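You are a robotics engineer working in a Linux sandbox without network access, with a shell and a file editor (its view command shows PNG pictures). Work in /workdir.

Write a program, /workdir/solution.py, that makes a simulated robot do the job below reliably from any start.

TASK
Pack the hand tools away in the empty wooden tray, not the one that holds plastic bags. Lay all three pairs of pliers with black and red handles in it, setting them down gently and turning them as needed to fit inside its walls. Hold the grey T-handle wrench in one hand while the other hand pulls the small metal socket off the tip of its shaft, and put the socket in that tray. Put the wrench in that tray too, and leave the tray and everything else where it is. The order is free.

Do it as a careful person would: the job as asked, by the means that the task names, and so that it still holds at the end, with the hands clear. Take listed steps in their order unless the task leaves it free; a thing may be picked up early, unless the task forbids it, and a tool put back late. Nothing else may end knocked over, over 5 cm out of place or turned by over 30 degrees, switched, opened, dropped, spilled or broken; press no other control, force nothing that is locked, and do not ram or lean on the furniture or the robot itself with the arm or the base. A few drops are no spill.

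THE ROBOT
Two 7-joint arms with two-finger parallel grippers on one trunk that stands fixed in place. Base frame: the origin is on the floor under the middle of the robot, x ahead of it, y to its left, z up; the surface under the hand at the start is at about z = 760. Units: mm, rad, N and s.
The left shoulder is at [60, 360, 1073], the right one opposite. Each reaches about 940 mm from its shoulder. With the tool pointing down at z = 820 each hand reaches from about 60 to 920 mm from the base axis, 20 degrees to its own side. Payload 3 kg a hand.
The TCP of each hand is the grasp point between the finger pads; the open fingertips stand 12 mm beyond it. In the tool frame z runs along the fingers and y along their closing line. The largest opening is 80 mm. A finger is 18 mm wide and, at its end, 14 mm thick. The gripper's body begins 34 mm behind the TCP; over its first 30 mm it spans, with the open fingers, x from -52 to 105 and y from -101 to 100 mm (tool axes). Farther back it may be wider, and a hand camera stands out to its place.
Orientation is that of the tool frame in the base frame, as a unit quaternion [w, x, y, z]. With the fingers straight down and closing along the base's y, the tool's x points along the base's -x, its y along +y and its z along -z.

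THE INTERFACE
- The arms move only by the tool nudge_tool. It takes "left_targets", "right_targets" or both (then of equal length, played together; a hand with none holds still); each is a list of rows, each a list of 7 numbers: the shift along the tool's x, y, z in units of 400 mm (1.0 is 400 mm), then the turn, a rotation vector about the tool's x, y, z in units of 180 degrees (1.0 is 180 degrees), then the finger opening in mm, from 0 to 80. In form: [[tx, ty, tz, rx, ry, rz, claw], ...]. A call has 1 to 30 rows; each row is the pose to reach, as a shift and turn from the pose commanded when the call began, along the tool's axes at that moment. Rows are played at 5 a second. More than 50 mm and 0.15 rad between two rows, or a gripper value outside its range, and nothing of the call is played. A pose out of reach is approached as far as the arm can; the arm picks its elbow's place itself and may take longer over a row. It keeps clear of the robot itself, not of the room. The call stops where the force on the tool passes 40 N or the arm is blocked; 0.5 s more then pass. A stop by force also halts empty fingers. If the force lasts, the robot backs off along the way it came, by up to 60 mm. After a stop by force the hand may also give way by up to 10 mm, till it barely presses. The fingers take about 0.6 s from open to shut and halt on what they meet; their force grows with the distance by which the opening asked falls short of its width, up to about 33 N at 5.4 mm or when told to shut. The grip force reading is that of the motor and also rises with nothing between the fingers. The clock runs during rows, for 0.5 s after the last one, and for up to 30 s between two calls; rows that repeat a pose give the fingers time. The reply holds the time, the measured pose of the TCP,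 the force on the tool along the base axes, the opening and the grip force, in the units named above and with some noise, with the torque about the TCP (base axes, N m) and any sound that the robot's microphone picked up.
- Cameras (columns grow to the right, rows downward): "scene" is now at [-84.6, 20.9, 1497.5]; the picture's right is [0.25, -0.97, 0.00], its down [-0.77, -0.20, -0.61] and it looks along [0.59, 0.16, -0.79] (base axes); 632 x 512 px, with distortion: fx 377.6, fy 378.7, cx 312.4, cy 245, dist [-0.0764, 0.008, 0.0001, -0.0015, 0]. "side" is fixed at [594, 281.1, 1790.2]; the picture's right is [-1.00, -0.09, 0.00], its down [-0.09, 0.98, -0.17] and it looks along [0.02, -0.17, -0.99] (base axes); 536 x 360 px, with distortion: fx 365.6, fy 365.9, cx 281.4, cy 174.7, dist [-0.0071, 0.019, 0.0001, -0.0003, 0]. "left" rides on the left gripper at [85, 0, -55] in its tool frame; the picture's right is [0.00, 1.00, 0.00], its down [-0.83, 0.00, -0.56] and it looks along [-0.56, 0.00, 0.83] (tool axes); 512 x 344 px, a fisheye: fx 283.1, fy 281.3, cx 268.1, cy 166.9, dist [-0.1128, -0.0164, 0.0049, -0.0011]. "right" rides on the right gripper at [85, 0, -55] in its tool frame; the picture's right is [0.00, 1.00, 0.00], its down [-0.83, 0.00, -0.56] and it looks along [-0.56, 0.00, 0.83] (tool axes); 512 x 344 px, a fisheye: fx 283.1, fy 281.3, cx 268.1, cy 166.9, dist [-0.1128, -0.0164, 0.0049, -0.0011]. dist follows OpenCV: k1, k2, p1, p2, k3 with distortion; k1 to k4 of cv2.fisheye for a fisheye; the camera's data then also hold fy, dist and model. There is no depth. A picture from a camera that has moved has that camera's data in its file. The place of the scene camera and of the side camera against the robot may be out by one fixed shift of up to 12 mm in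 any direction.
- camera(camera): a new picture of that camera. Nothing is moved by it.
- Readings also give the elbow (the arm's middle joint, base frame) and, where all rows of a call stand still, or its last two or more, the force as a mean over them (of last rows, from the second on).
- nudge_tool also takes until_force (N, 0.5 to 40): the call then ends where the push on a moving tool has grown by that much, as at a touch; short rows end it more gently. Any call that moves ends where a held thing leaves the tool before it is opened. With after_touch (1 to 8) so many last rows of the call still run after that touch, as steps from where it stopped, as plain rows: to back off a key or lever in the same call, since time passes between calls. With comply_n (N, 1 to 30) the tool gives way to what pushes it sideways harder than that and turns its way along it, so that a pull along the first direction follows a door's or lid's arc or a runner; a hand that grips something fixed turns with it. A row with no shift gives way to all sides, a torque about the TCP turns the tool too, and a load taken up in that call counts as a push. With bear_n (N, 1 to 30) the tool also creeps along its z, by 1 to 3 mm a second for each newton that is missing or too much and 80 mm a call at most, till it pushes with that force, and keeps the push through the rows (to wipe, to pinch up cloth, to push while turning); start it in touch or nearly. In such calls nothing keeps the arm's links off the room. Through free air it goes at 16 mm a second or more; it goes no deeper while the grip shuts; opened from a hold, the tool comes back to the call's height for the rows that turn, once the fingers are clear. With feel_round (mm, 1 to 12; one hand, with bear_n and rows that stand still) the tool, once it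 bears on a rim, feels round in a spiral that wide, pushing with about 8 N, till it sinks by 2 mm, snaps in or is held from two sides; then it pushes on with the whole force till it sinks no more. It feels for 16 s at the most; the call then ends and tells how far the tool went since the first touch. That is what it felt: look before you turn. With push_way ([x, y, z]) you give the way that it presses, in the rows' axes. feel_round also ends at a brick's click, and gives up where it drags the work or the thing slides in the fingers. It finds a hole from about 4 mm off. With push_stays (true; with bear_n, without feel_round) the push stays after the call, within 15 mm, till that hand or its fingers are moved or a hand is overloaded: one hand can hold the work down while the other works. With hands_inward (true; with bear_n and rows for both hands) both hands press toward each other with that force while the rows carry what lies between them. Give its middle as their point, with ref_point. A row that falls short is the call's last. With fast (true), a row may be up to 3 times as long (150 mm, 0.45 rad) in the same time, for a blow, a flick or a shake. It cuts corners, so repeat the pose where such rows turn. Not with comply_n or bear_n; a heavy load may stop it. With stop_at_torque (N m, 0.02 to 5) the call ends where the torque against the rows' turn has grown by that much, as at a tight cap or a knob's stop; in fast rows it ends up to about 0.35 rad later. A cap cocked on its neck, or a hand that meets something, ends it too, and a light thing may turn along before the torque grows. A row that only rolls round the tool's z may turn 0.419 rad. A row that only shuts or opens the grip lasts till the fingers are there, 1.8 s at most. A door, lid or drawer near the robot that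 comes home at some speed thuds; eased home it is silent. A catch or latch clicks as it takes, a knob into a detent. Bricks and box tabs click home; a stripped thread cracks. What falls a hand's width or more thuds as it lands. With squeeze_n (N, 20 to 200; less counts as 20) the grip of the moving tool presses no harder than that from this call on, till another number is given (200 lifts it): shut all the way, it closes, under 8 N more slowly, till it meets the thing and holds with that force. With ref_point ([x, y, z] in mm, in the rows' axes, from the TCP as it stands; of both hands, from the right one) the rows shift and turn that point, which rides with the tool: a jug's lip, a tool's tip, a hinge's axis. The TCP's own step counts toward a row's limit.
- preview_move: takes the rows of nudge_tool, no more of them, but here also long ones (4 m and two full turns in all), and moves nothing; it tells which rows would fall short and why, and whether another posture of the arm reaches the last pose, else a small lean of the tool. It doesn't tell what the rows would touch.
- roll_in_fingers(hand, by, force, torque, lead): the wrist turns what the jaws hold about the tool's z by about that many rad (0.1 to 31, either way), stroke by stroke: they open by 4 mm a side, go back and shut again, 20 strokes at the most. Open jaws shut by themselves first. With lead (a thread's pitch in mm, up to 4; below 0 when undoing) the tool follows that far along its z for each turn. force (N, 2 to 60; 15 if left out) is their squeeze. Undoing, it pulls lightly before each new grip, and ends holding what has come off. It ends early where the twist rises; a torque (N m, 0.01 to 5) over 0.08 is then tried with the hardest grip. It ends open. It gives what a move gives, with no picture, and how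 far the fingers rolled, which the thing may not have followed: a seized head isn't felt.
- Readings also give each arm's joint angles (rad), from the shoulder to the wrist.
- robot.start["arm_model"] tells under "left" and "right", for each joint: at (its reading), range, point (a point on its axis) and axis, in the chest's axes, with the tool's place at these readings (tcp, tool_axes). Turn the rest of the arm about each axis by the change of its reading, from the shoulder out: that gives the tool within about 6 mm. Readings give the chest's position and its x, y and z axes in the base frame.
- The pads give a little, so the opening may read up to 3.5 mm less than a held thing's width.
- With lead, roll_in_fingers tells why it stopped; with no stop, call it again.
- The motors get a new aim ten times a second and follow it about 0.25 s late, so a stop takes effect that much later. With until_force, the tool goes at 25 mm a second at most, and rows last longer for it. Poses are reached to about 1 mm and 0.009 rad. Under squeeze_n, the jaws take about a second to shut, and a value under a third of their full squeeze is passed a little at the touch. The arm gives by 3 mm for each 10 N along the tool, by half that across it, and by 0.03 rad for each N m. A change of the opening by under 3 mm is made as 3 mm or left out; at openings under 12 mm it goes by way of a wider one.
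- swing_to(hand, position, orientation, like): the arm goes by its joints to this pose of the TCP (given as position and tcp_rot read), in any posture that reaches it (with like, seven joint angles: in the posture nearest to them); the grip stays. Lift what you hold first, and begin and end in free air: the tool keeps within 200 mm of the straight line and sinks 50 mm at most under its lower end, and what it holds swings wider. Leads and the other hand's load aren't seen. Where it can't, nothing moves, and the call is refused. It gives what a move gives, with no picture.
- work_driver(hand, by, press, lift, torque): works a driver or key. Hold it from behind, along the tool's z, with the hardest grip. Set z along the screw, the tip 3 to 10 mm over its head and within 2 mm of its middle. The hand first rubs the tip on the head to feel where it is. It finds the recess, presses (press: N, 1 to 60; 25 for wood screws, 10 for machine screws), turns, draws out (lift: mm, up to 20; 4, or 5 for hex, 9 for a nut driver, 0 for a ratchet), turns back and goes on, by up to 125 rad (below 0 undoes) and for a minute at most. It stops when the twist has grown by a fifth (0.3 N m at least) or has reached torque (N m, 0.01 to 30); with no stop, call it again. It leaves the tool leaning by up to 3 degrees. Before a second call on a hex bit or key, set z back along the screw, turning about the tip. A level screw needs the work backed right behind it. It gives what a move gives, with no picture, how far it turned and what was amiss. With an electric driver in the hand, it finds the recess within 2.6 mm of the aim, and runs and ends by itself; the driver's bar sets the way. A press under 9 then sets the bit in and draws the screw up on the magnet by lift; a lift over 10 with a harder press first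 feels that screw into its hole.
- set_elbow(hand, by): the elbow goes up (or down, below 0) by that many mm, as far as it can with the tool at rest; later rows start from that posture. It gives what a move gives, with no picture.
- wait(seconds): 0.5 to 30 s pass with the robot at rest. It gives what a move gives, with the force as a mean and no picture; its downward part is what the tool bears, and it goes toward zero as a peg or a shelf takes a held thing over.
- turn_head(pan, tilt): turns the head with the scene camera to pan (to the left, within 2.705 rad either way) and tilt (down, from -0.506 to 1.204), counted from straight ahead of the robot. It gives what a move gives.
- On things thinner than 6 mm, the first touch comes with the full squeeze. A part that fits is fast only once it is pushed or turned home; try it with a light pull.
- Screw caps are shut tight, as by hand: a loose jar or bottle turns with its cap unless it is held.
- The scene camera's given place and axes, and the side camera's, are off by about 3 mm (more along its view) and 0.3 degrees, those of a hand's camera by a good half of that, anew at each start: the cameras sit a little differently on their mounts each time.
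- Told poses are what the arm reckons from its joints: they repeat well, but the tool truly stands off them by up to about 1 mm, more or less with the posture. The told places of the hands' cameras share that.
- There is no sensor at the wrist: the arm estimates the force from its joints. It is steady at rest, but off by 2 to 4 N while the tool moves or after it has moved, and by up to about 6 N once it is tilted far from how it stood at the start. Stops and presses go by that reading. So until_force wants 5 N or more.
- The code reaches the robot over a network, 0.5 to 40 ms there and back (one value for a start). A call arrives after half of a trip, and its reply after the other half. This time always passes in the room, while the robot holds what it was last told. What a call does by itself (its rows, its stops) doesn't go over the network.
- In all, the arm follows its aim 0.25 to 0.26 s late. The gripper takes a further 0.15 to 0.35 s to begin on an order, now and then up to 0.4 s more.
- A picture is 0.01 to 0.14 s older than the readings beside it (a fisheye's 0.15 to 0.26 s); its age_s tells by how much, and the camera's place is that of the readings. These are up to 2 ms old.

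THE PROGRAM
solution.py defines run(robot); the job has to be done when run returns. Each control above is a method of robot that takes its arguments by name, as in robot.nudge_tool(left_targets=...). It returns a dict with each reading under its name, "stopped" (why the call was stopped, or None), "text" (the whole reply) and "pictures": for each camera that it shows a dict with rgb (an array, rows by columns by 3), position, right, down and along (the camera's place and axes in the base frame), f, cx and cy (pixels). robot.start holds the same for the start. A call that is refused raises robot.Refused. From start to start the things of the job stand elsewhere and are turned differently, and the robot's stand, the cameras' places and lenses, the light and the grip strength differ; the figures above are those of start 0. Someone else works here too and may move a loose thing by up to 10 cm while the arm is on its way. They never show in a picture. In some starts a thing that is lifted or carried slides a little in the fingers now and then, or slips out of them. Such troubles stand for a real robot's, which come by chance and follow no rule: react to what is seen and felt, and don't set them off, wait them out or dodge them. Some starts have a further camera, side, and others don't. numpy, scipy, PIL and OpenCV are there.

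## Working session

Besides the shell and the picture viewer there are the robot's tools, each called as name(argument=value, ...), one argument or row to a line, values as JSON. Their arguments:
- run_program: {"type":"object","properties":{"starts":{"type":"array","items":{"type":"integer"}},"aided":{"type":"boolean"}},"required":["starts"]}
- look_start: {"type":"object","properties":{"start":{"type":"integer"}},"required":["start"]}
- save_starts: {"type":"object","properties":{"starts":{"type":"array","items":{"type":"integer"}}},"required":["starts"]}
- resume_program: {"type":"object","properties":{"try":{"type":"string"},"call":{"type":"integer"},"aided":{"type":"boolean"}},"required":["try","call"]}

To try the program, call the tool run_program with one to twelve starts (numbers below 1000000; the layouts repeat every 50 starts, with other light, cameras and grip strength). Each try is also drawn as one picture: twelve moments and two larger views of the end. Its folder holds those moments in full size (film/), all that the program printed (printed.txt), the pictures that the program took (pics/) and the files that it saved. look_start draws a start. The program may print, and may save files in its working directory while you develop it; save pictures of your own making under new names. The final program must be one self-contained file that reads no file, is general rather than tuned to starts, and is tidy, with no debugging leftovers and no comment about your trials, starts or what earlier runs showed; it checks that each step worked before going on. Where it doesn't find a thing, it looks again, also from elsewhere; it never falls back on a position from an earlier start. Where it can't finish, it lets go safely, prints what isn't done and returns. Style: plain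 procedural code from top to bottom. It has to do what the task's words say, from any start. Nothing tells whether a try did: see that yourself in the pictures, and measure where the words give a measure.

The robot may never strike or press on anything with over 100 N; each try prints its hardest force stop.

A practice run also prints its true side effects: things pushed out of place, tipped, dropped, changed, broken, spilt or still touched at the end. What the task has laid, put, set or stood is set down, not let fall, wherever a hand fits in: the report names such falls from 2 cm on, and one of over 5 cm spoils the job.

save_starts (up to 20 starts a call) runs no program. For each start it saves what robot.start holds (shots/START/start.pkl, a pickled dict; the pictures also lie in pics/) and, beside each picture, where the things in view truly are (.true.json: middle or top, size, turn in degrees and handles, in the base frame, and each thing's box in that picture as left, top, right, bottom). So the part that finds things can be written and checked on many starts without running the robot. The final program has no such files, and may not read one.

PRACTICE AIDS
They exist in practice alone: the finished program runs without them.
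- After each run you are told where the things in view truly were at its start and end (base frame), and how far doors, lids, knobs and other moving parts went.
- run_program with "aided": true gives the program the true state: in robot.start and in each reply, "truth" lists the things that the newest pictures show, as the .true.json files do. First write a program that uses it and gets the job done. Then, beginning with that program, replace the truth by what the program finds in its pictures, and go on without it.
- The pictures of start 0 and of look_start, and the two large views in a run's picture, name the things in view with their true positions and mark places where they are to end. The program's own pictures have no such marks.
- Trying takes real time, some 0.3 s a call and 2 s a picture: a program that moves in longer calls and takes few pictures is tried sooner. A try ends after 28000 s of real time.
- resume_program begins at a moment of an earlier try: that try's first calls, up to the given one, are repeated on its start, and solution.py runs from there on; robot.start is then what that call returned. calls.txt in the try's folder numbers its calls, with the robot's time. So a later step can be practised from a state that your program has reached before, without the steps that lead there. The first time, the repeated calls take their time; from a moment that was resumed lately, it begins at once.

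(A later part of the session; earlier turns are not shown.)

View /workdir/dev/v.png

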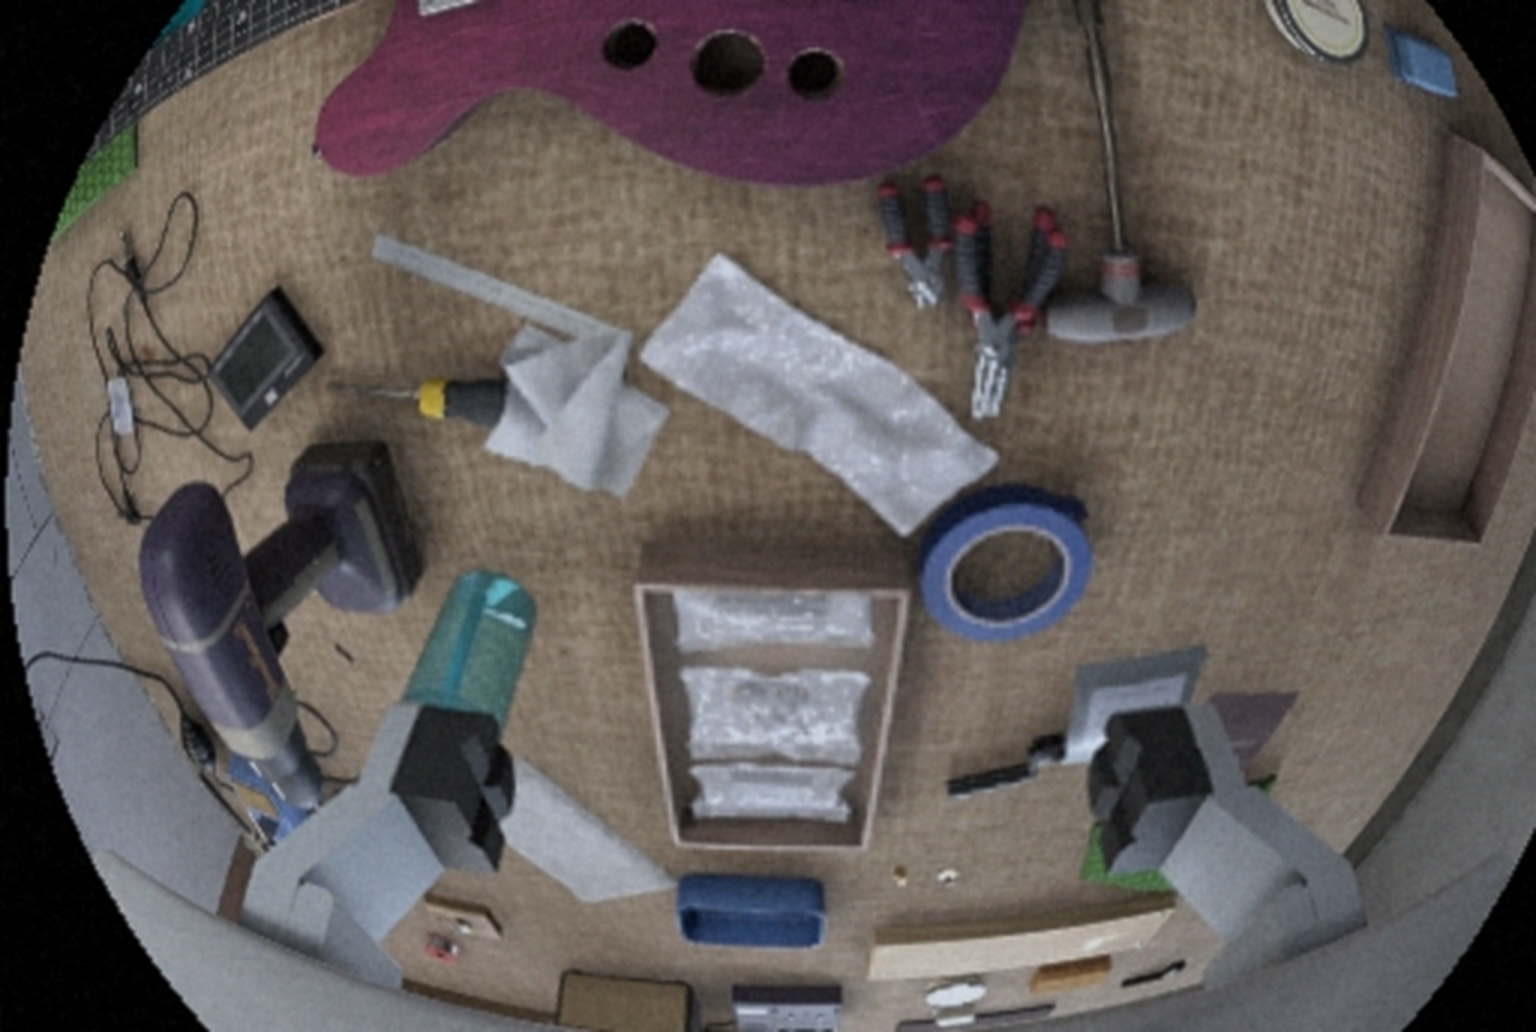

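```bash
cd /workdir; cat > dev/list.py <<'E'
import json,glob,pickle,sys
import numpy as np
names=set()
for s in range(50):
    th={}
    for f in sorted(glob.glob(f'shots/{s}/pics/*.true.json')):
        for t in json.load(open(f))['things']:
            names.add(t['name'])
            if 'size' in t and 'centre' in t: th[t['name']]=t
    st=pickle.load(open(f'shots/{s}/start.pkl','rb'))
    o=f"{s} {len(st['pictures'])} "
    for n in ['long-nose pliers','flat-nose pliers','small end pliers','t-handle wrench','large wooden tray']:
        t=th.get(n)
        o+=f"| {[int(x) for x in t['centre']]} {int(t['yaw'])} " if t else '| None'
    print(o, st['chest position'], [round(st['pictures'][c]['f']) for c in st['pictures']], st['pictures']['left']['rgb'].shape, st['pictures']['scene']['rgb'].shape)
print(names)
E
python3 dev/list.py
```

```text
0 4 | [744, -40, 782] -5 | [745, -29, 767] 0 | [707, -74, 767] 11 | [661, 33, 772] -80 | [721, 388, 785] 85  [0.0, -0.0, 1073.0] [378, 283, 283, 366] (344, 512, 3) (512, 632, 3)
1 4 | [644, -140, 782] -5 | [645, -129, 767] 0 | [607, -174, 767] 11 | [561, -67, 772] -80 | [741, 280, 785] 17  [0.0, 0.0, 1073.1] [327, 283, 283, 492] (344, 512, 3) (512, 632, 3)
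2 4 | [744, -90, 782] -5 | [745, -79, 767] 0 | [707, -124, 767] 11 | [661, -17, 772] -80 | [842, 251, 785] -87  [-0.2, 0.1, 1073.0] [341, 283, 283, 483] (344, 512, 3) (512, 632, 3)
3 4 | [644, -90, 782] -5 | [645, -79, 767] 0 | [607, -124, 767] 11 | [561, -17, 772] -80 | [632, 186, 785] -84  [0.0, -0.0, 1073.1] [330, 283, 283, 445] (344, 512, 3) (512, 632, 3)
4 4 | [644, -90, 782] -5 | [645, -79, 767] 0 | [607, -124, 767] 11 | [561, -17, 772] -80 | [738, 288, 785] -150  [-0.1, 0.0, 1072.8] [364, 283, 283, 492] (344, 512, 3) (512, 632, 3)
5 4 | [694, -90, 782] -5 | [695, -79, 767] 0 | [657, -124, 767] 11 | [611, -17, 772] -80 | [722, 274, 785] 83  [-0.0, 0.0, 1072.9] [298, 283, 283, 380] (344, 512, 3) (512, 632, 3)
6 4 | [694, -90, 782] -5 | [695, -79, 767] 0 | [657, -124, 767] 11 | [611, -17, 772] -80 | [766, 314, 785] 70  [-0.0, 0.1, 1073.1] [308, 283, 283, 492] (344, 512, 3) (512, 632, 3)
7 4 | [744, -90, 782] -5 | [745, -79, 767] 0 | [707, -124, 767] 11 | [661, -17, 772] -80 | [810, 250, 785] -12  [0.0, -0.1, 1072.9] [356, 283, 283, 373] (344, 512, 3) (512, 632, 3)
8 4 | [694, -90, 782] -5 | [695, -79, 767] 0 | [657, -124, 767] 11 | [611, -17, 772] -80 | [718, 237, 785] -65  [-0.1, 0.2, 1073.1] [360, 283, 283, 403] (344, 512, 3) (512, 632, 3)
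9 4 | [694, -140, 782] -5 | [695, -129, 767] 0 | [657, -174, 767] 11 | [611, -67, 772] -80 | [748, 265, 785] 134  [-0.1, 0.0, 1073.2] [321, 283, 283, 364] (344, 512, 3) (512, 632, 3)
10 4 | [644, -140, 782] -5 | [645, -129, 767] 0 | [607, -174, 767] 11 | [561, -67, 772] -80 | [690, 137, 785] -76  [0.0, 0.0, 1072.9] [359, 283, 283, 396] (344, 512, 3) (512, 632, 3)
11 4 | [744, -90, 782] -5 | [745, -79, 767] 0 | [707, -124, 767] 11 | [661, -17, 772] -80 | [829, 210, 785] 88  [0.2, 0.0, 1073.0] [296, 283, 283, 457] (344, 512, 3) (512, 632, 3)
12 4 | [694, -90, 782] -5 | [695, -79, 767] 0 | [657, -124, 767] 11 | [611, -17, 772] -80 | [714, 270, 785] 134  [0.0, -0.0, 1072.8] [367, 283, 283, 445] (344, 512, 3) (512, 632, 3)
13 4 | [644, -140, 782] -5 | [645, -129, 767] 0 | [607, -174, 767] 11 | [561, -67, 772] -80 | [675, 157, 785] 64  [-0.3, 0.0, 1072.8] [374, 283, 283, 393] (344, 512, 3) (512, 632, 3)
14 4 | [694, -90, 782] -5 | [695, -79, 767] 0 | [657, -124, 767] 11 | [611, -17, 772] -80 | [664, 239, 785] -166  [-0.1, -0.1, 1073.0] [300, 283, 283, 452] (344, 512, 3) (512, 632, 3)
15 4 | [644, -40, 782] -5 | [645, -29, 767] 0 | [607, -74, 767] 11 | [561, 33, 772] -80 | [682, 368, 785] -98  [-0.2, 0.1, 1072.9] [333, 283, 283, 370] (344, 512, 3) (512, 632, 3)
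16 4 | [694, -90, 782] -5 | [695, -79, 767] 0 | [657, -124, 767] 11 | [611, -17, 772] -80 | [637, 339, 785] 164  [0.1, -0.1, 1073.0] [298, 283, 283, 310] (344, 512, 3) (512, 632, 3)
17 4 | [744, -40, 782] -5 | [745, -29, 767] 0 | [707, -74, 767] 11 | [661, 33, 772] -80 | [779, 374, 785] 68  [0.1, -0.1, 1073.0] [308, 283, 283, 384] (344, 512, 3) (512, 632, 3)
18 4 | [644, -140, 782] -5 | [645, -129, 767] 0 | [607, -174, 767] 11 | [561, -67, 772] -80 | [654, 222, 785] 61  [0.2, 0.0, 1072.9] [321, 283, 283, 411] (344, 512, 3) (512, 632, 3)
19 4 | [744, -90, 782] -5 | [745, -79, 767] 0 | [707, -124, 767] 11 | [661, -17, 772] -80 | [709, 246, 785] 154  [-0.0, 0.2, 1073.0] [324, 283, 283, 454] (344, 512, 3) (512, 632, 3)
20 4 | [744, -90, 782] -5 | [745, -79, 767] 0 | [707, -124, 767] 11 | [661, -17, 772] -80 | [766, 324, 785] -140  [-0.0, -0.0, 1072.9] [308, 283, 283, 419] (344, 512, 3) (512, 632, 3)
21 4 | [694, -140, 782] -5 | [695, -129, 767] 0 | [657, -174, 767] 11 | [611, -67, 772] -80 | [694, 224, 785] 158  [0.1, -0.1, 1073.1] [365, 283, 283, 435] (344, 512, 3) (512, 632, 3)
22 4 | [744, -90, 782] -5 | [745, -79, 767] 0 | [707, -124, 767] 11 | [661, -17, 772] -80 | [806, 290, 785] -180  [-0.0, -0.1, 1073.1] [312, 283, 283, 492] (344, 512, 3) (512, 632, 3)
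23 4 | [694, -40, 782] -5 | [695, -29, 767] 0 | [657, -74, 767] 11 | [611, 33, 772] -80 | [797, 321, 785] 175  [0.1, 0.0, 1073.0] [301, 283, 283, 416] (344, 512, 3) (512, 632, 3)
24 4 | [644, -90, 782] -5 | [645, -79, 767] 0 | [607, -124, 767] 11 | [561, -17, 772] -80 | [705, 206, 785] 87  [-0.0, 0.0, 1072.9] [379, 283, 283, 434] (344, 512, 3) (512, 632, 3)
25 4 | [694, -40, 782] -5 | [695, -29, 767] 0 | [657, -74, 767] 11 | [611, 33, 772] -80 | [651, 302, 785] -2  [0.1, -0.2, 1073.0] [302, 283, 283, 485] (344, 512, 3) (512, 632, 3)
26 4 | [744, -40, 782] -5 | [745, -29, 767] 0 | [707, -74, 767] 11 | [661, 33, 772] -80 | [754, 391, 785] 1  [0.1, 0.1, 1073.0] [355, 283, 283, 492] (344, 512, 3) (512, 632, 3)
27 4 | [744, -40, 782] -5 | [745, -29, 767] 0 | [707, -74, 767] 11 | [661, 33, 772] -80 | [741, 309, 785] 32  [0.1, -0.1, 1073.0] [334, 283, 283, 411] (344, 512, 3) (512, 632, 3)
28 4 | [644, -90, 782] -5 | [645, -79, 767] 0 | [607, -124, 767] 11 | [561, -17, 772] -80 | [638, 347, 785] 155  [0.1, -0.1, 1073.1] [306, 283, 283, 492] (344, 512, 3) (512, 632, 3)
29 4 | [694, -90, 782] -5 | [695, -79, 767] 0 | [657, -124, 767] 11 | [611, -17, 772] -80 | [723, 221, 785] -97  [-0.1, 0.1, 1073.1] [380, 283, 283, 397] (344, 512, 3) (512, 632, 3)
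30 4 | [694, -40, 782] -5 | [695, -29, 767] 0 | [657, -74, 767] 11 | [611, 33, 772] -80 | [640, 344, 785] 1  [-0.1, -0.0, 1072.9] [328, 283, 283, 469] (344, 512, 3) (512, 632, 3)
31 4 | [644, -90, 782] -5 | [645, -79, 767] 0 | [607, -124, 767] 11 | [561, -17, 772] -80 | [633, 262, 785] 20  [0.0, -0.1, 1073.2] [321, 283, 283, 492] (344, 512, 3) (512, 632, 3)
32 4 | [694, -90, 782] -5 | [695, -79, 767] 0 | [657, -124, 767] 11 | [611, -17, 772] -80 | [752, 286, 785] 30  [-0.0, -0.0, 1072.9] [354, 283, 283, 492] (344, 512, 3) (512, 632, 3)
33 4 | [744, -40, 782] -5 | [745, -29, 767] 0 | [707, -74, 767] 11 | [661, 33, 772] -80 | [740, 294, 785] 104  [-0.0, -0.1, 1072.9] [374, 283, 283, 411] (344, 512, 3) (512, 632, 3)
34 4 | [644, -140, 782] -5 | [645, -129, 767] 0 | [607, -174, 767] 11 | [561, -67, 772] -80 | [654, 198, 785] -53  [0.0, 0.0, 1073.0] [382, 283, 283, 435] (344, 512, 3) (512, 632, 3)
35 4 | [694, -90, 782] -5 | [695, -79, 767] 0 | [657, -124, 767] 11 | [611, -17, 772] -80 | [701, 234, 785] -109  [0.1, -0.1, 1072.9] [303, 283, 283, 430] (344, 512, 3) (512, 632, 3)
36 4 | [744, -140, 782] -5 | [745, -129, 767] 0 | [707, -174, 767] 11 | [661, -67, 772] -80 | [726, 219, 785] -16  [0.0, 0.0, 1073.1] [355, 283, 283, 429] (344, 512, 3) (512, 632, 3)
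37 4 | [644, -90, 782] -5 | [645, -79, 767] 0 | [607, -124, 767] 11 | [561, -17, 772] -80 | [708, 277, 785] -147  [-0.1, -0.1, 1073.3] [379, 283, 283, 427] (344, 512, 3) (512, 632, 3)
38 4 | [744, -40, 782] -5 | [745, -29, 767] 0 | [707, -74, 767] 11 | [661, 33, 772] -80 | [883, 328, 785] 75  [-0.0, -0.1, 1073.1] [374, 283, 283, 423] (344, 512, 3) (512, 632, 3)
39 4 | [694, -40, 782] -5 | [695, -29, 767] 0 | [657, -74, 767] 11 | [611, 33, 772] -80 | [716, 371, 785] -170  [-0.1, -0.0, 1072.9] [302, 283, 283, 492] (344, 512, 3) (512, 632, 3)
40 4 | [694, -90, 782] -5 | [695, -79, 767] 0 | [657, -124, 767] 11 | [611, -17, 772] -80 | [803, 273, 785] 91  [-0.2, 0.2, 1072.9] [382, 283, 283, 492] (344, 512, 3) (512, 632, 3)
41 4 | [694, -140, 782] -5 | [695, -129, 767] 0 | [657, -174, 767] 11 | [611, -67, 772] -80 | [765, 140, 785] -97  [0.1, -0.1, 1073.0] [312, 283, 283, 373] (344, 512, 3) (512, 632, 3)
42 4 | [694, -90, 782] -5 | [695, -79, 767] 0 | [657, -124, 767] 11 | [611, -17, 772] -80 | [754, 232, 785] 91  [0.1, 0.0, 1072.9] [337, 283, 283, 492] (344, 512, 3) (512, 632, 3)
43 4 | [694, -140, 782] -5 | [695, -129, 767] 0 | [657, -174, 767] 11 | [611, -67, 772] -80 | [687, 239, 785] 100  [-0.1, -0.1, 1073.0] [363, 283, 283, 464] (344, 512, 3) (512, 632, 3)
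44 4 | [694, -90, 782] -5 | [695, -79, 767] 0 | [657, -124, 767] 11 | [611, -17, 772] -80 | [688, 173, 785] -95  [0.0, 0.1, 1073.0] [329, 283, 283, 415] (344, 512, 3) (512, 632, 3)
45 4 | [694, -90, 782] -5 | [695, -79, 767] 0 | [657, -124, 767] 11 | [611, -17, 772] -80 | [742, 255, 785] 45  [0.0, 0.1, 1072.9] [337, 283, 283, 411] (344, 512, 3) (512, 632, 3)
46 4 | [644, -40, 782] -5 | [645, -29, 767] 0 | [607, -74, 767] 11 | [561, 33, 772] -80 | [682, 301, 785] 177  [0.1, 0.1, 1073.1] [370, 283, 283, 492] (344, 512, 3) (512, 632, 3)
47 4 | [694, -90, 782] -5 | [695, -79, 767] 0 | [657, -124, 767] 11 | [611, -17, 772] -80 | [716, 356, 785] 155  [0.0, 0.1, 1073.1] [360, 283, 283, 432] (344, 512, 3) (512, 632, 3)
48 4 | [694, -40, 782] -5 | [695, -29, 767] 0 | [657, -74, 767] 11 | [611, 33, 772] -80 | [736, 323, 785] -138  [-0.1, -0.1, 1072.9] [325, 283, 283, 460] (344, 512, 3) (512, 632, 3)
49 4 | [644, -140, 782] -5 | [645, -129, 767] 0 | [607, -174, 767] 11 | [561, -67, 772] -80 | [652, 169, 785] 64  [-0.1, 0.1, 1073.0] [319, 283, 283, 486] (344, 512, 3) (512, 632, 3)
{'drill direction switch', 'fretboard balm tin', 'neck tone shaft', 'cross-head screwdriver', 'guitar pick', 'bagged spare bridge', 'steel rule', 'pickup switch', 'electric guitar', 'rag', 'neck volume shaft', 'empty plastic bag', 'large wooden tray', 'long-nose pliers handle', 'wax tin', 'bridge tone shaft', 'wax tin lid', 'drill clutch ring', 'small end pliers', 'nut socket', 'long-nose pliers', 'drill trigger', 'flat-nose pliers', 'fretboard balm tin lid', 'masking tape roll', 't-handle wrench', 'bottle cap', 'small end pliers handle', 'drill chuck', 'flat-nose pliers handle', 'buffing pad', 'waxing pad', 'cordless drill', 'bridge volume shaft'}
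```

```bash
cd /workdir; python3 -c "
from PIL import Image
W=Image.new('RGB',(632*3,400*3))
for i,s in enumerate([1,2,3,4,7,10,13,15,16]):
    W.paste(Image.open(f'shots/{s}/pics/000_scene.png').crop((0,0,632,400)),(632*(i%3),400*(i//3)))
W.save('dev/v.png')"
```

```text
(no output)
```

View /workdir/dev/v.png

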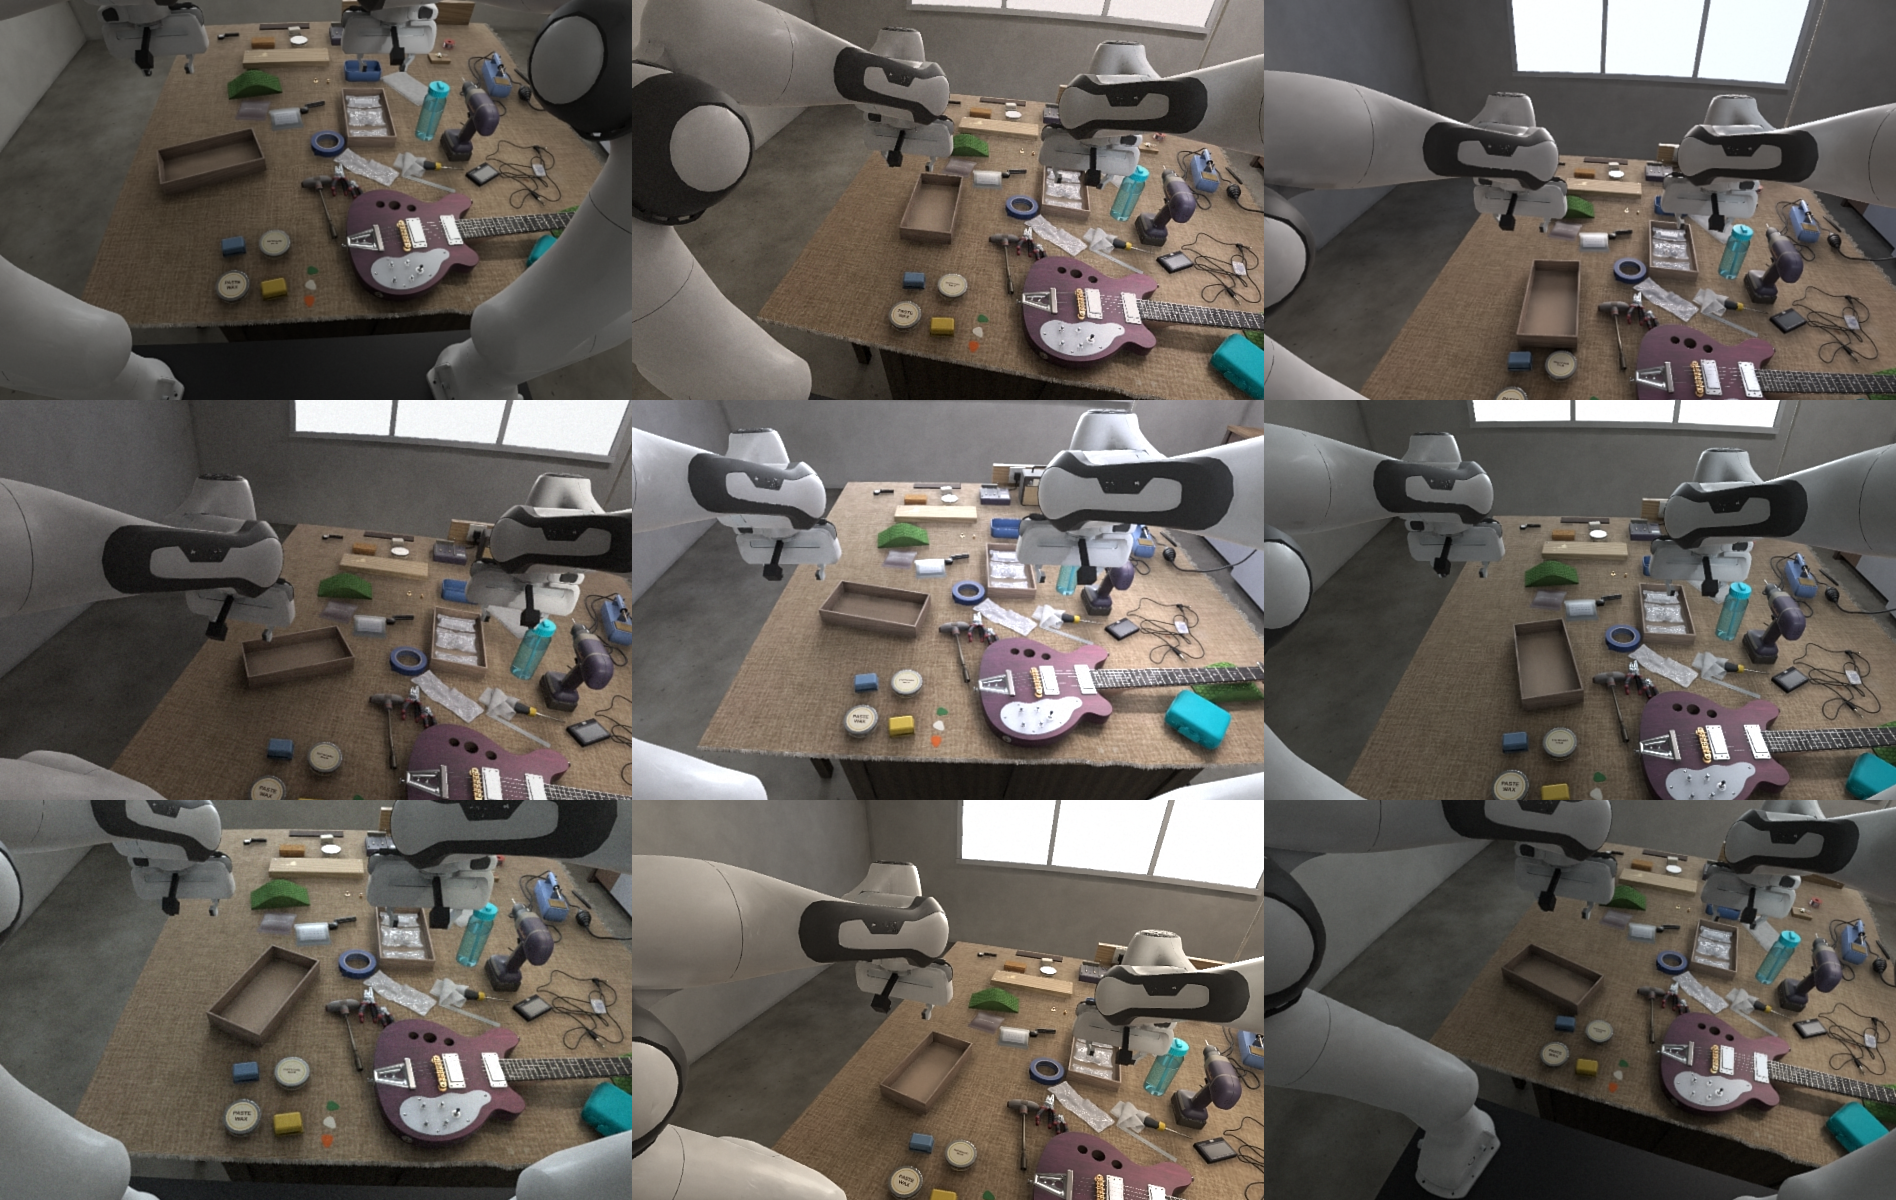

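```bash
cd /workdir; cat > solution.py <<'E'
import numpy as np, pickle
from scipy.spatial.transform import Rotation as Rot

def pose(r, h):
    w,x,y,z = r[h+'_tcp_rot']
    return np.array(r[h+'_position'],float), Rot.from_quat([x,y,z,w]).as_matrix()

def down(yaw, tilt=0):
    return (Rot.from_euler('z', yaw, degrees=True)*Rot.from_euler('y',180,degrees=True)*Rot.from_euler('y',tilt,degrees=True)).as_matrix()

def run(robot):
    st = {'r': robot.start}
    print([k for k in dir(robot) if not k.startswith('_')])
    def move(h, p, R, gap, **kw):
        p0,R0 = pose(st['r'],h)
        d = R0.T@(np.array(p)-p0); rv = Rot.from_matrix(R0.T@R).as_rotvec()
        n = int(max(1,np.ceil(np.linalg.norm(d)/40),np.ceil(np.linalg.norm(rv)/0.13)))
        rows=[[*(d*k/n/400),*(rv*k/n/np.pi),gap] for k in range(1,n+1)]
        rows=[[float(v) for v in r] for r in rows]
        st['r']=robot.nudge_tool(**{h+'_targets':rows},**kw)
        print('move',h,np.round(p),'->',st['r'][h+'_position'],st['r']['stopped'],list(st['r'].get('pictures',{})),st['r']['time_s'])
        return st['r']
    pics=[]
    def shot(c):
        r=robot.camera(camera=c)
        pics.append((c,r['pictures'][c],r.get('truth')))
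        return r
    print(robot.start.get('truth'))
    T={t['name']:t for t in robot.start['truth'] if 'centre' in t}
    c=np.array(T['flat-nose pliers']['centre'])
    # camera looks straight down with tilt
    r=move('right',c+[40,-10,170],down(0,0),80); print(r['text'])
    r=shot('right'); print(r['text'])
    move('right',c+[0,-10,90],down(0,0),80); shot('right')
    move('right',c+[80,-10,110],down(0,34),80); shot('right')
    move('right',c+[60,-10,70],down(0,34),80); shot('right')
    move('right',c+[-20,40,130],down(0,34),80); shot('right')
    move('right',c+[-110,40,90],down(0,34),80); shot('right')
    shot('scene'); shot('left'); shot('side')
    r=robot.preview_move(right_targets=[[0,0,-0.2,0,0,0.5,80],[0,0,-0.2,0,0,-0.9,80]]); print(r['text'], list(r))
    r=robot.wait(seconds=0.5); print(r['text'], list(r))
    pickle.dump(pics,open('pics.pkl','wb'))
E
```

```text
(no output)
```

run_program(
  starts=[0],
  aided=true,
)

```text
start 0: the program ran to its end; ended at 8 s after 17 calls; force stops 0; side effects: none; picture: runs/004_start0/film.png
truly, at the start (base frame, mm): long-nose pliers middle [744.0, -40.0, 782.0], turned -5.0 degrees; large wooden tray top [721.0, 388.0, 764.0], turned 85.0 degrees; flat-nose pliers middle [745.0, -29.0, 767.0], turned 0.0 degrees; small end pliers middle [707.0, -74.0, 767.0], turned 11.0 degrees; t-handle wrench middle [661.0, 33.0, 772.0], turned -80.0 degrees; large wooden tray middle [721.0, 388.0, 785.0], turned 85.0 degrees; small end pliers handle middle [698.0, -62.0, 767.0], turned to 0.0 degrees (shut 0.0, open 32.0); long-nose pliers handle middle [727.0, -13.0, 782.0], turned to -0.0 degrees (shut 0.0, open 32.0); buffing pad middle [510.0, 280.0, 775.0], turned -80.0 degrees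; flat-nose pliers handle middle [728.0, -9.0, 767.0], turned to 0.0 degrees (shut 0.0, open 32.0); empty plastic bag middle [803.0, -117.0, 764.0], its own corners [[837.0, -13.0, 766.0], [713.0, -174.0, 766.0], [776.0, -220.0, 760.0], [895.0, -68.0, 769.0]], 91% lying open; electric guitar middle [485.0, -457.0, 812.0], turned -118.0 degrees; wax tin lid middle [390.0, 270.0, 780.0], turned -90.0 degrees; drill direction switch middle [847.0, -430.0, 928.0], slid to -4.0 (shut -4.0, open 4.0); neck volume shaft middle [416.0, -157.0, 815.0], turned to 0.0 degrees (shut 0.0, open 300.0); rag middle [805.0, -259.0, 769.0], its own corners [[825.0, -288.0, 774.0], [753.0, -224.0, 773.0], [819.0, -318.0, 782.0], [870.0, -239.0, 761.0]], 40% lying open
truly, at the end (base frame, mm): long-nose pliers middle [744.0, -40.0, 782.0], turned -5.0 degrees; large wooden tray top [721.0, 388.0, 764.0], turned 85.0 degrees; flat-nose pliers middle [745.0, -29.0, 767.0], turned 0.0 degrees; small end pliers middle [707.0, -74.0, 767.0], turned 11.0 degrees; t-handle wrench middle [661.0, 33.0, 772.0], turned -80.0 degrees; large wooden tray middle [721.0, 388.0, 785.0], turned 85.0 degrees; long-nose pliers handle middle [727.0, -13.0, 782.0], turned to -0.0 degrees (shut 0.0, open 32.0); nut socket middle [551.0, 12.0, 769.0], turned -80.0 degrees; flat-nose pliers handle middle [728.0, -9.0, 767.0], turned to 0.0 degrees (shut 0.0, open 32.0); small end pliers handle middle [698.0, -62.0, 767.0], turned to 0.0 degrees (shut 0.0, open 32.0); fretboard balm tin lid middle [510.0, 170.0, 780.0], turned -90.0 degrees; fretboard balm tin middle [510.0, 170.0, 771.0], turned -90.0 degrees; empty plastic bag middle [803.0, -117.0, 764.0], its own corners [[837.0, -13.0, 766.0], [713.0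, -174.0, 766.0], [776.0, -220.0, 760.0], [895.0, -68.0, 769.0]], 91% lying open; guitar pick middle [434.0, 72.0, 761.0], turned -10.0 degrees; bridge volume shaft middle [413.0, -118.0, 813.0], turned to 0.0 degrees (shut 0.0, open 300.0); guitar pick middle [391.0, 78.0, 761.0], turned -50.0 degrees
truly, parts that move: small end pliers handle turns from 0 (shut) to 32 (open) degrees: 0 at the start, 0 to 0 on the way, 0 at the end; long-nose pliers handle turns from 0 (shut) to 32 (open) degrees: -0 at the start, -0 to -0 on the way, -0 at the end; flat-nose pliers handle turns from 0 (shut) to 32 (open) degrees: 0 at the start, 0 to 0 on the way, 0 at the end; drill direction switch slides from -4 (shut) to 4 (open) mm: -4 at the start, -4 to -4 on the way, -4 at the end; neck volume shaft turns from 0 (shut) to 300 (open) degrees: 0 at the start, 0 to 0 on the way, 0 at the end; bridge volume shaft turns from 0 (shut) to 300 (open) degrees: 0 at the start, 0 to 0 on the way, 0 at the end
t angles: [0.002, -0.276, -0.005, 2.185, -0.002, 1.23, -0.003]
left_elbow: [53.0, 360.1, 1400.0]
right_position: [784.8, -38.5, 937.0]
right_tcp_rot: [0.0, 0.0, 1.0, 0.0]
right_contact_force: [0.8, 1.5, 0.6]
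right_torque: [-0.01, 0.11, 0.08]
right_finger_gap: 79.9
right_gripper_force: 0.1
right_joint angles: [0.387, 1.025, 0.066, 0.817, -0.059, 1.302, 0.436]
right_elbow: [348.1, -237.0, 1167.0]
right joints allow a turn about the tool's z of: [1.745, -4.189]
chest position: [0.1, 0.1, 1073.0]
chest axes: [[1.0, 0.0001, -0.0001], [-0.0001, 1.0, 0.0], [0.0001, 0.0, 1.0]]
head pan, tilt: [0.258, 0.915]
taken
move right [745. -39. 857.] -> [745.2, -39.8, 857.0] None [] 3.2
move right [825. -39. 877.] -> [765.7, -39.3, 861.8] None [] 4.3
move right [805. -39. 837.] -> [766.6, -39.2, 862.4] None [] 5.1
move right [725.  11. 897.] -> [764.8, -38.6, 862.0] None [] 5.8
move right [635.  11. 857.] -> [635.0, 10.7, 857.7] None [] 7.2
right hand would fall short: row 1, 2 (row 1: the arm is stretched; short by 54.0 mm and 1.047 rad; no clear posture reaches the last pose from here; it does with the tool turned by [0.419, -0.157, -0.279] rad about the base axes) ['stopped', 'text', 'right hand would fall short', 'truth', 'pictures']
time_s: 8.3
left_position: [531.1, 361.6, 1142.7]
left_tcp_rot: [0.001, 0.0, 1.0, 0.0]
left_contact_force: [1.9, 0.3, 2.7]
left_mean force: [1.85, 0.22, 2.57]
left_torque: [0.09, 0.24, -0.03]
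left_finger_gap: 79.9
left_gripper_force: 0.0
left_joint angles: [0.002, -0.276, -0.005, 2.185, -0.002, 1.23, -0.003]
left_elbow: [53.0, 360.1, 1400.0]
right_position: [634.9, 10.7, 857.2]
right_tcp_rot: [-0.291, 0.001, 0.957, 0.0]
right_contact_force: [-0.7, 1.7, -0.6]
right_mean force: [-0.8, 1.73, -0.66]
right_torque: [-0.13, 0.03, 0.08]
right_finger_gap: 79.9
right_gripper_force: 0.0
right_joint angles: [0.398, 1.122, 0.187, 0.836, 0.117, 1.71, 0.513]
right_elbow: [348.9, -222.0, 1136.9]
chest position: [0.0, -0.0, 1073.0]
chest axes: [[1.0, 0.0, 0.0], [0.0, 1.0, 0.0], [0.0, 0.0, 1.0]]
head pan, tilt: [0.258, 0.915] ['stopped', 'text', 'time_s', 'left_position', 'left_tcp_rot', 'left_contact_force', 'left_mean force', 'left_torque', 'left_finger_gap', 'left_gripper_force', 'left_joint angles', 'left_elbow', 'right_position', 'right_tcp_rot', 'right_contact_force', 'right_mean force', 'right_torque', 'right_finger_gap', 'right_gripper_force', 'right_joint angles', 'right_elbow', 'chest position', 'chest axes', 'head pan, tilt', 'truth', 'pictures']
```

```bash
cd /workdir; ls -R runs/004_start0 | head -50; cat runs/004_start0/calls.txt | cut -c1-200; head -c 600 runs/004_start0/printed.txt; python3 -c "
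import pickle,numpy as np,cv2
P=pickle.load(open('runs/004_start0/pics.pkl','rb')) if __import__('os').path.exists('runs/004_start0/pics.pkl') else None
ims=[cv2.resize(P[i][1]['rgb'],None,fx=2,fy=2,interpolation=cv2.INTER_CUBIC) for i in (0,1,2,5)]
cv2.imwrite('dev/v.png',np.vstack([np.hstack(ims[:2]),np.hstack(ims[2:])])[:,:,::-1])
"
```

```text
runs/004_start0:
calls.txt
film
film.png
pics
pics.pkl
printed.txt
solution.py

runs/004_start0/film:
00_0s.png
01_0s.png
02_5s.png
03_5s.png
04_5s.png
05_5s.png
06_7s.png
07_7s.png
08_7s.png
09_7s.png
10_8s.png
11_8s.png

runs/004_start0/pics:
000_left.json
000_left.png
000_right.json
000_right.png
000_scene.json
000_scene.png
000_side.json
000_side.png
002_right.json
002_right.png
004_right.json
004_right.png
006_right.json
006_right.png
009_right.json
009_right.png
011_right.json
011_right.png
013_right.json
013_right.png
014_scene.json
014_scene.png
015_left.json
015_left.png
016_side.json
016_side.png
1 2.1 s nudge_tool
2 2.1 s camera
3 3.2 s nudge_tool
4 3.3 s camera
5 4.3 s nudge_tool
6 4.3 s camera
7 5.1 s nudge_tool
8 5.1 s camera
9 5.8 s nudge_tool
10 5.8 s camera
11 7.2 s nudge_tool
12 7.2 s camera
13 7.2 s camera
14 7.3 s camera
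15 7.3 s camera
16 7.3 s preview_move
17 8.3 s wait
['Refused', 'start']
[{'name': 'long-nose pliers', 'centre': [744.0, -40.0, 782.0], 'size': [114.0, 39.0, 15.0], 'yaw': -5.0, 'tilt': 0, 'foot_top_z': [775.0, 789.0]}, {'name': 'large wooden tray', 'top': [721.0, 388.0, 764.0], 'size': [151.0, 306.0], 'yaw': 85.0}, {'name': 'flat-nose pliers', 'centre': [745.0, -29.0, 767.0], 'size': [126.0, 32.0, 15.0], 'yaw': 0.0, 'tilt': 0, 'foot_top_z': [760.0, 775.0]}, {'name': 'small end pliers', 'centre': [707.0, -74.0, 767.0], 'size': [70.0, 26.0, 15.0], 'yaw': 11.0, 'tilt': 0, 'foot_top_z': [760.0, 775.0]}, {'name': 't-handle wrench', 'centre': [661.0
```

View /workdir/dev/v.png

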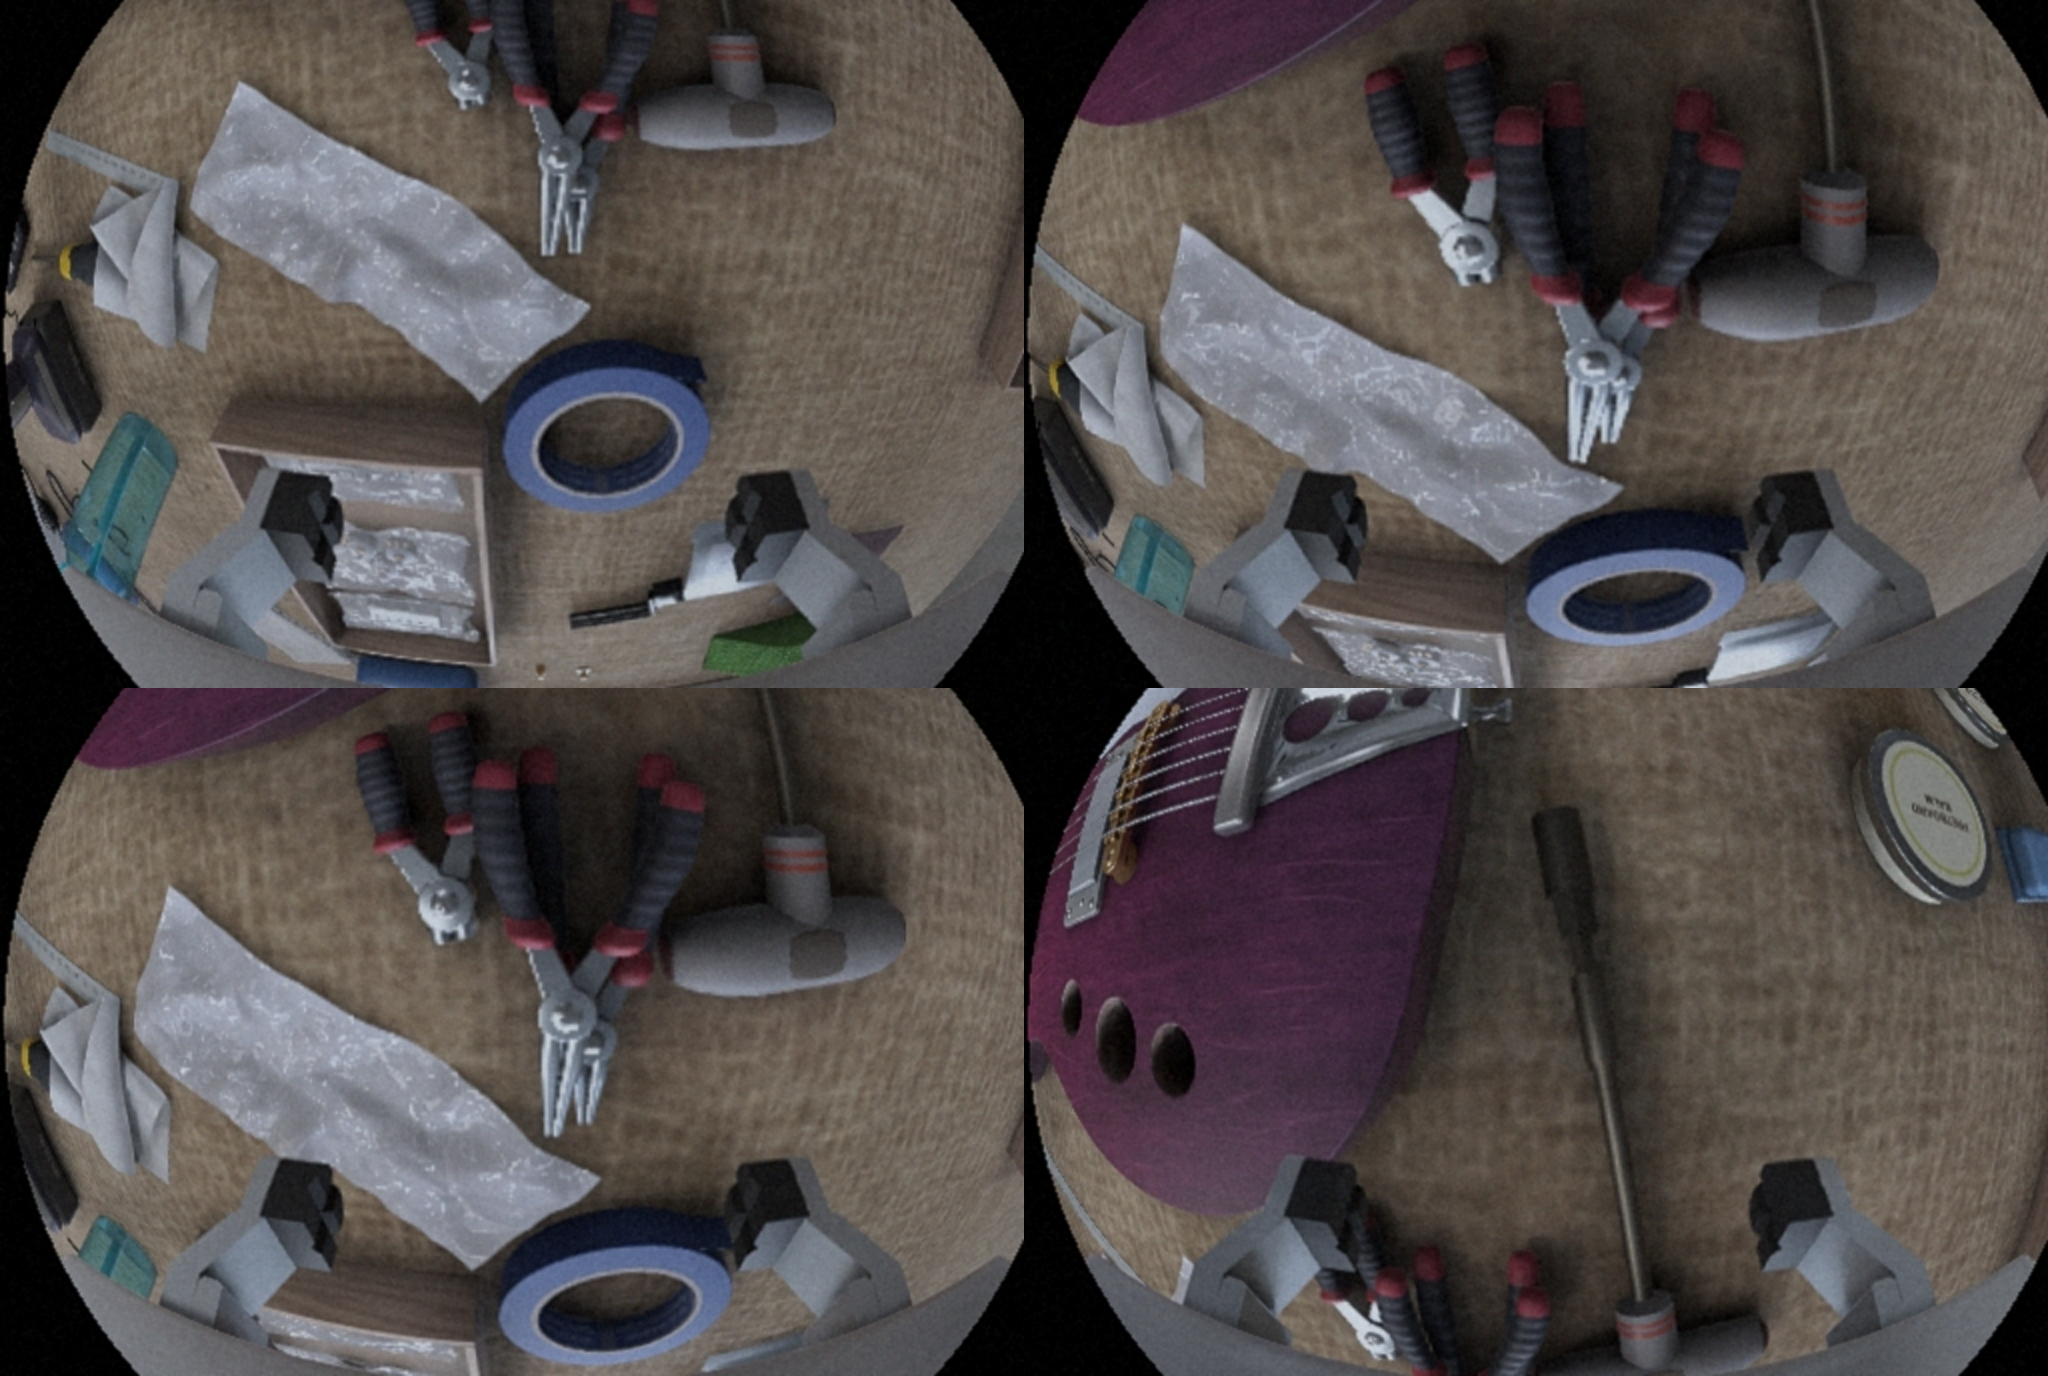

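```bash
cd /workdir; cat > dev/geo.py <<'E'
import numpy as np, cv2, json, pickle
def project(cam, P):
    q = np.asarray(P, float) - cam['position']
    x, y, z = q @ cam['right'], q @ cam['down'], q @ cam['along']
    k = cam['dist']
    if cam['model'] == 'fisheye':
        r = np.hypot(x, y) + 1e-9
        t = np.arctan2(r, z); t2=t*t
        s = t * (1 + t2*(k[0] + t2*(k[1] + t2*(k[2] + t2*k[3])))) / r
        u, v, ok = x*s, y*s, t < 1.2
    else:
        ok = z > 1
        z = np.where(ok, z, 1)
        a, b = x/z, y/z; r2 = a*a+b*b
        s = 1 + r2*(k[0] + r2*(k[1] + r2*k[4]))
        u = a*s + 2*k[2]*a*b + k[3]*(r2+2*a*a); v = b*s + k[2]*(r2+2*b*b) + 2*k[3]*a*b
        ok &= r2 < 2.5
    return cam['f']*u + cam['cx'], cam['fy']*v + cam['cy'], ok
def ortho(cam, c, z, half=(100,100), res=0.25, yaw=0):
    # picture: columns = along direction yaw, rows = minus left normal (x right, y up)
    a = np.arange(-half[0], half[0], res); b = np.arange(half[1], -half[1], -res)
    A, B = np.meshgrid(a, b); cs, sn = np.cos(np.radians(yaw)), np.sin(np.radians(yaw))
    P = np.stack([c[0]+A*cs-B*sn, c[1]+A*sn+B*cs, np.full_like(A, z)], -1)
    u, v, ok = project(cam, P)
    im = cv2.remap(cam['rgb'], u.astype('f4'), v.astype('f4'), cv2.INTER_CUBIC)
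    im[~ok] = 0
    return im
def grid(im, half, res, step=10):
    im = im.copy(); ov=im.copy()
    for a in range(-(half[0]//step)*step, half[0], step):
        x=int(round((a+half[0])/res)); cv2.line(ov,(x,0),(x,im.shape[0]),(0,255,255) if a==0 else (255,255,0),1)
        if a%(2*step)==0: cv2.putText(im,str(a),(x+2,12),0,0.4,(255,255,255)); cv2.putText(ov,str(a),(x+2,12),0,0.4,(255,255,255))
    for b in range(-(half[1]//step)*step, half[1], step):
        y=int(round((half[1]-b)/res)); cv2.line(ov,(0,y),(im.shape[1],y),(0,255,255) if b==0 else (255,255,0),1)
        if b%(2*step)==0: cv2.putText(im,str(b),(2,y-2),0,0.4,(255,255,255)); cv2.putText(ov,str(b),(2,y-2),0,0.4,(255,255,255))
    return cv2.addWeighted(im,0.75,ov,0.25,0)
def load(path):
    c=json.load(open(path+'.json'))
    for k in ('position','right','down','along','dist'): c[k]=np.array(c[k],float)
    c['rgb']=cv2.imread(path+'.png')[:,:,::-1].copy()
    return c
def save(im,name='dev/v.png',gain=1):
    cv2.imwrite(name,np.clip(im[:,:,::-1].astype('f4')*gain,0,255).astype('u1'))
E
python3 -c "
import sys; sys.path.insert(0,'dev')
from geo import *
c=load('runs/004_start0/pics/004_right'); c2=load('runs/004_start0/pics/013_right')
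H=(100,60)
a=grid(ortho(c,(758,-30),784,H,0.2),H,0.2)
b=grid(ortho(c,(729,-65),769,H,0.2),H,0.2)
d=grid(ortho(c,(700,33),773,H,0.2,10),H,0.2)
e=grid(ortho(c2,(600,22),770,H,0.2,10),H,0.2)
save(np.vstack([np.hstack([a,b]),np.hstack([d,e])]),gain=1.6)
"
```

```text
(no output)
```

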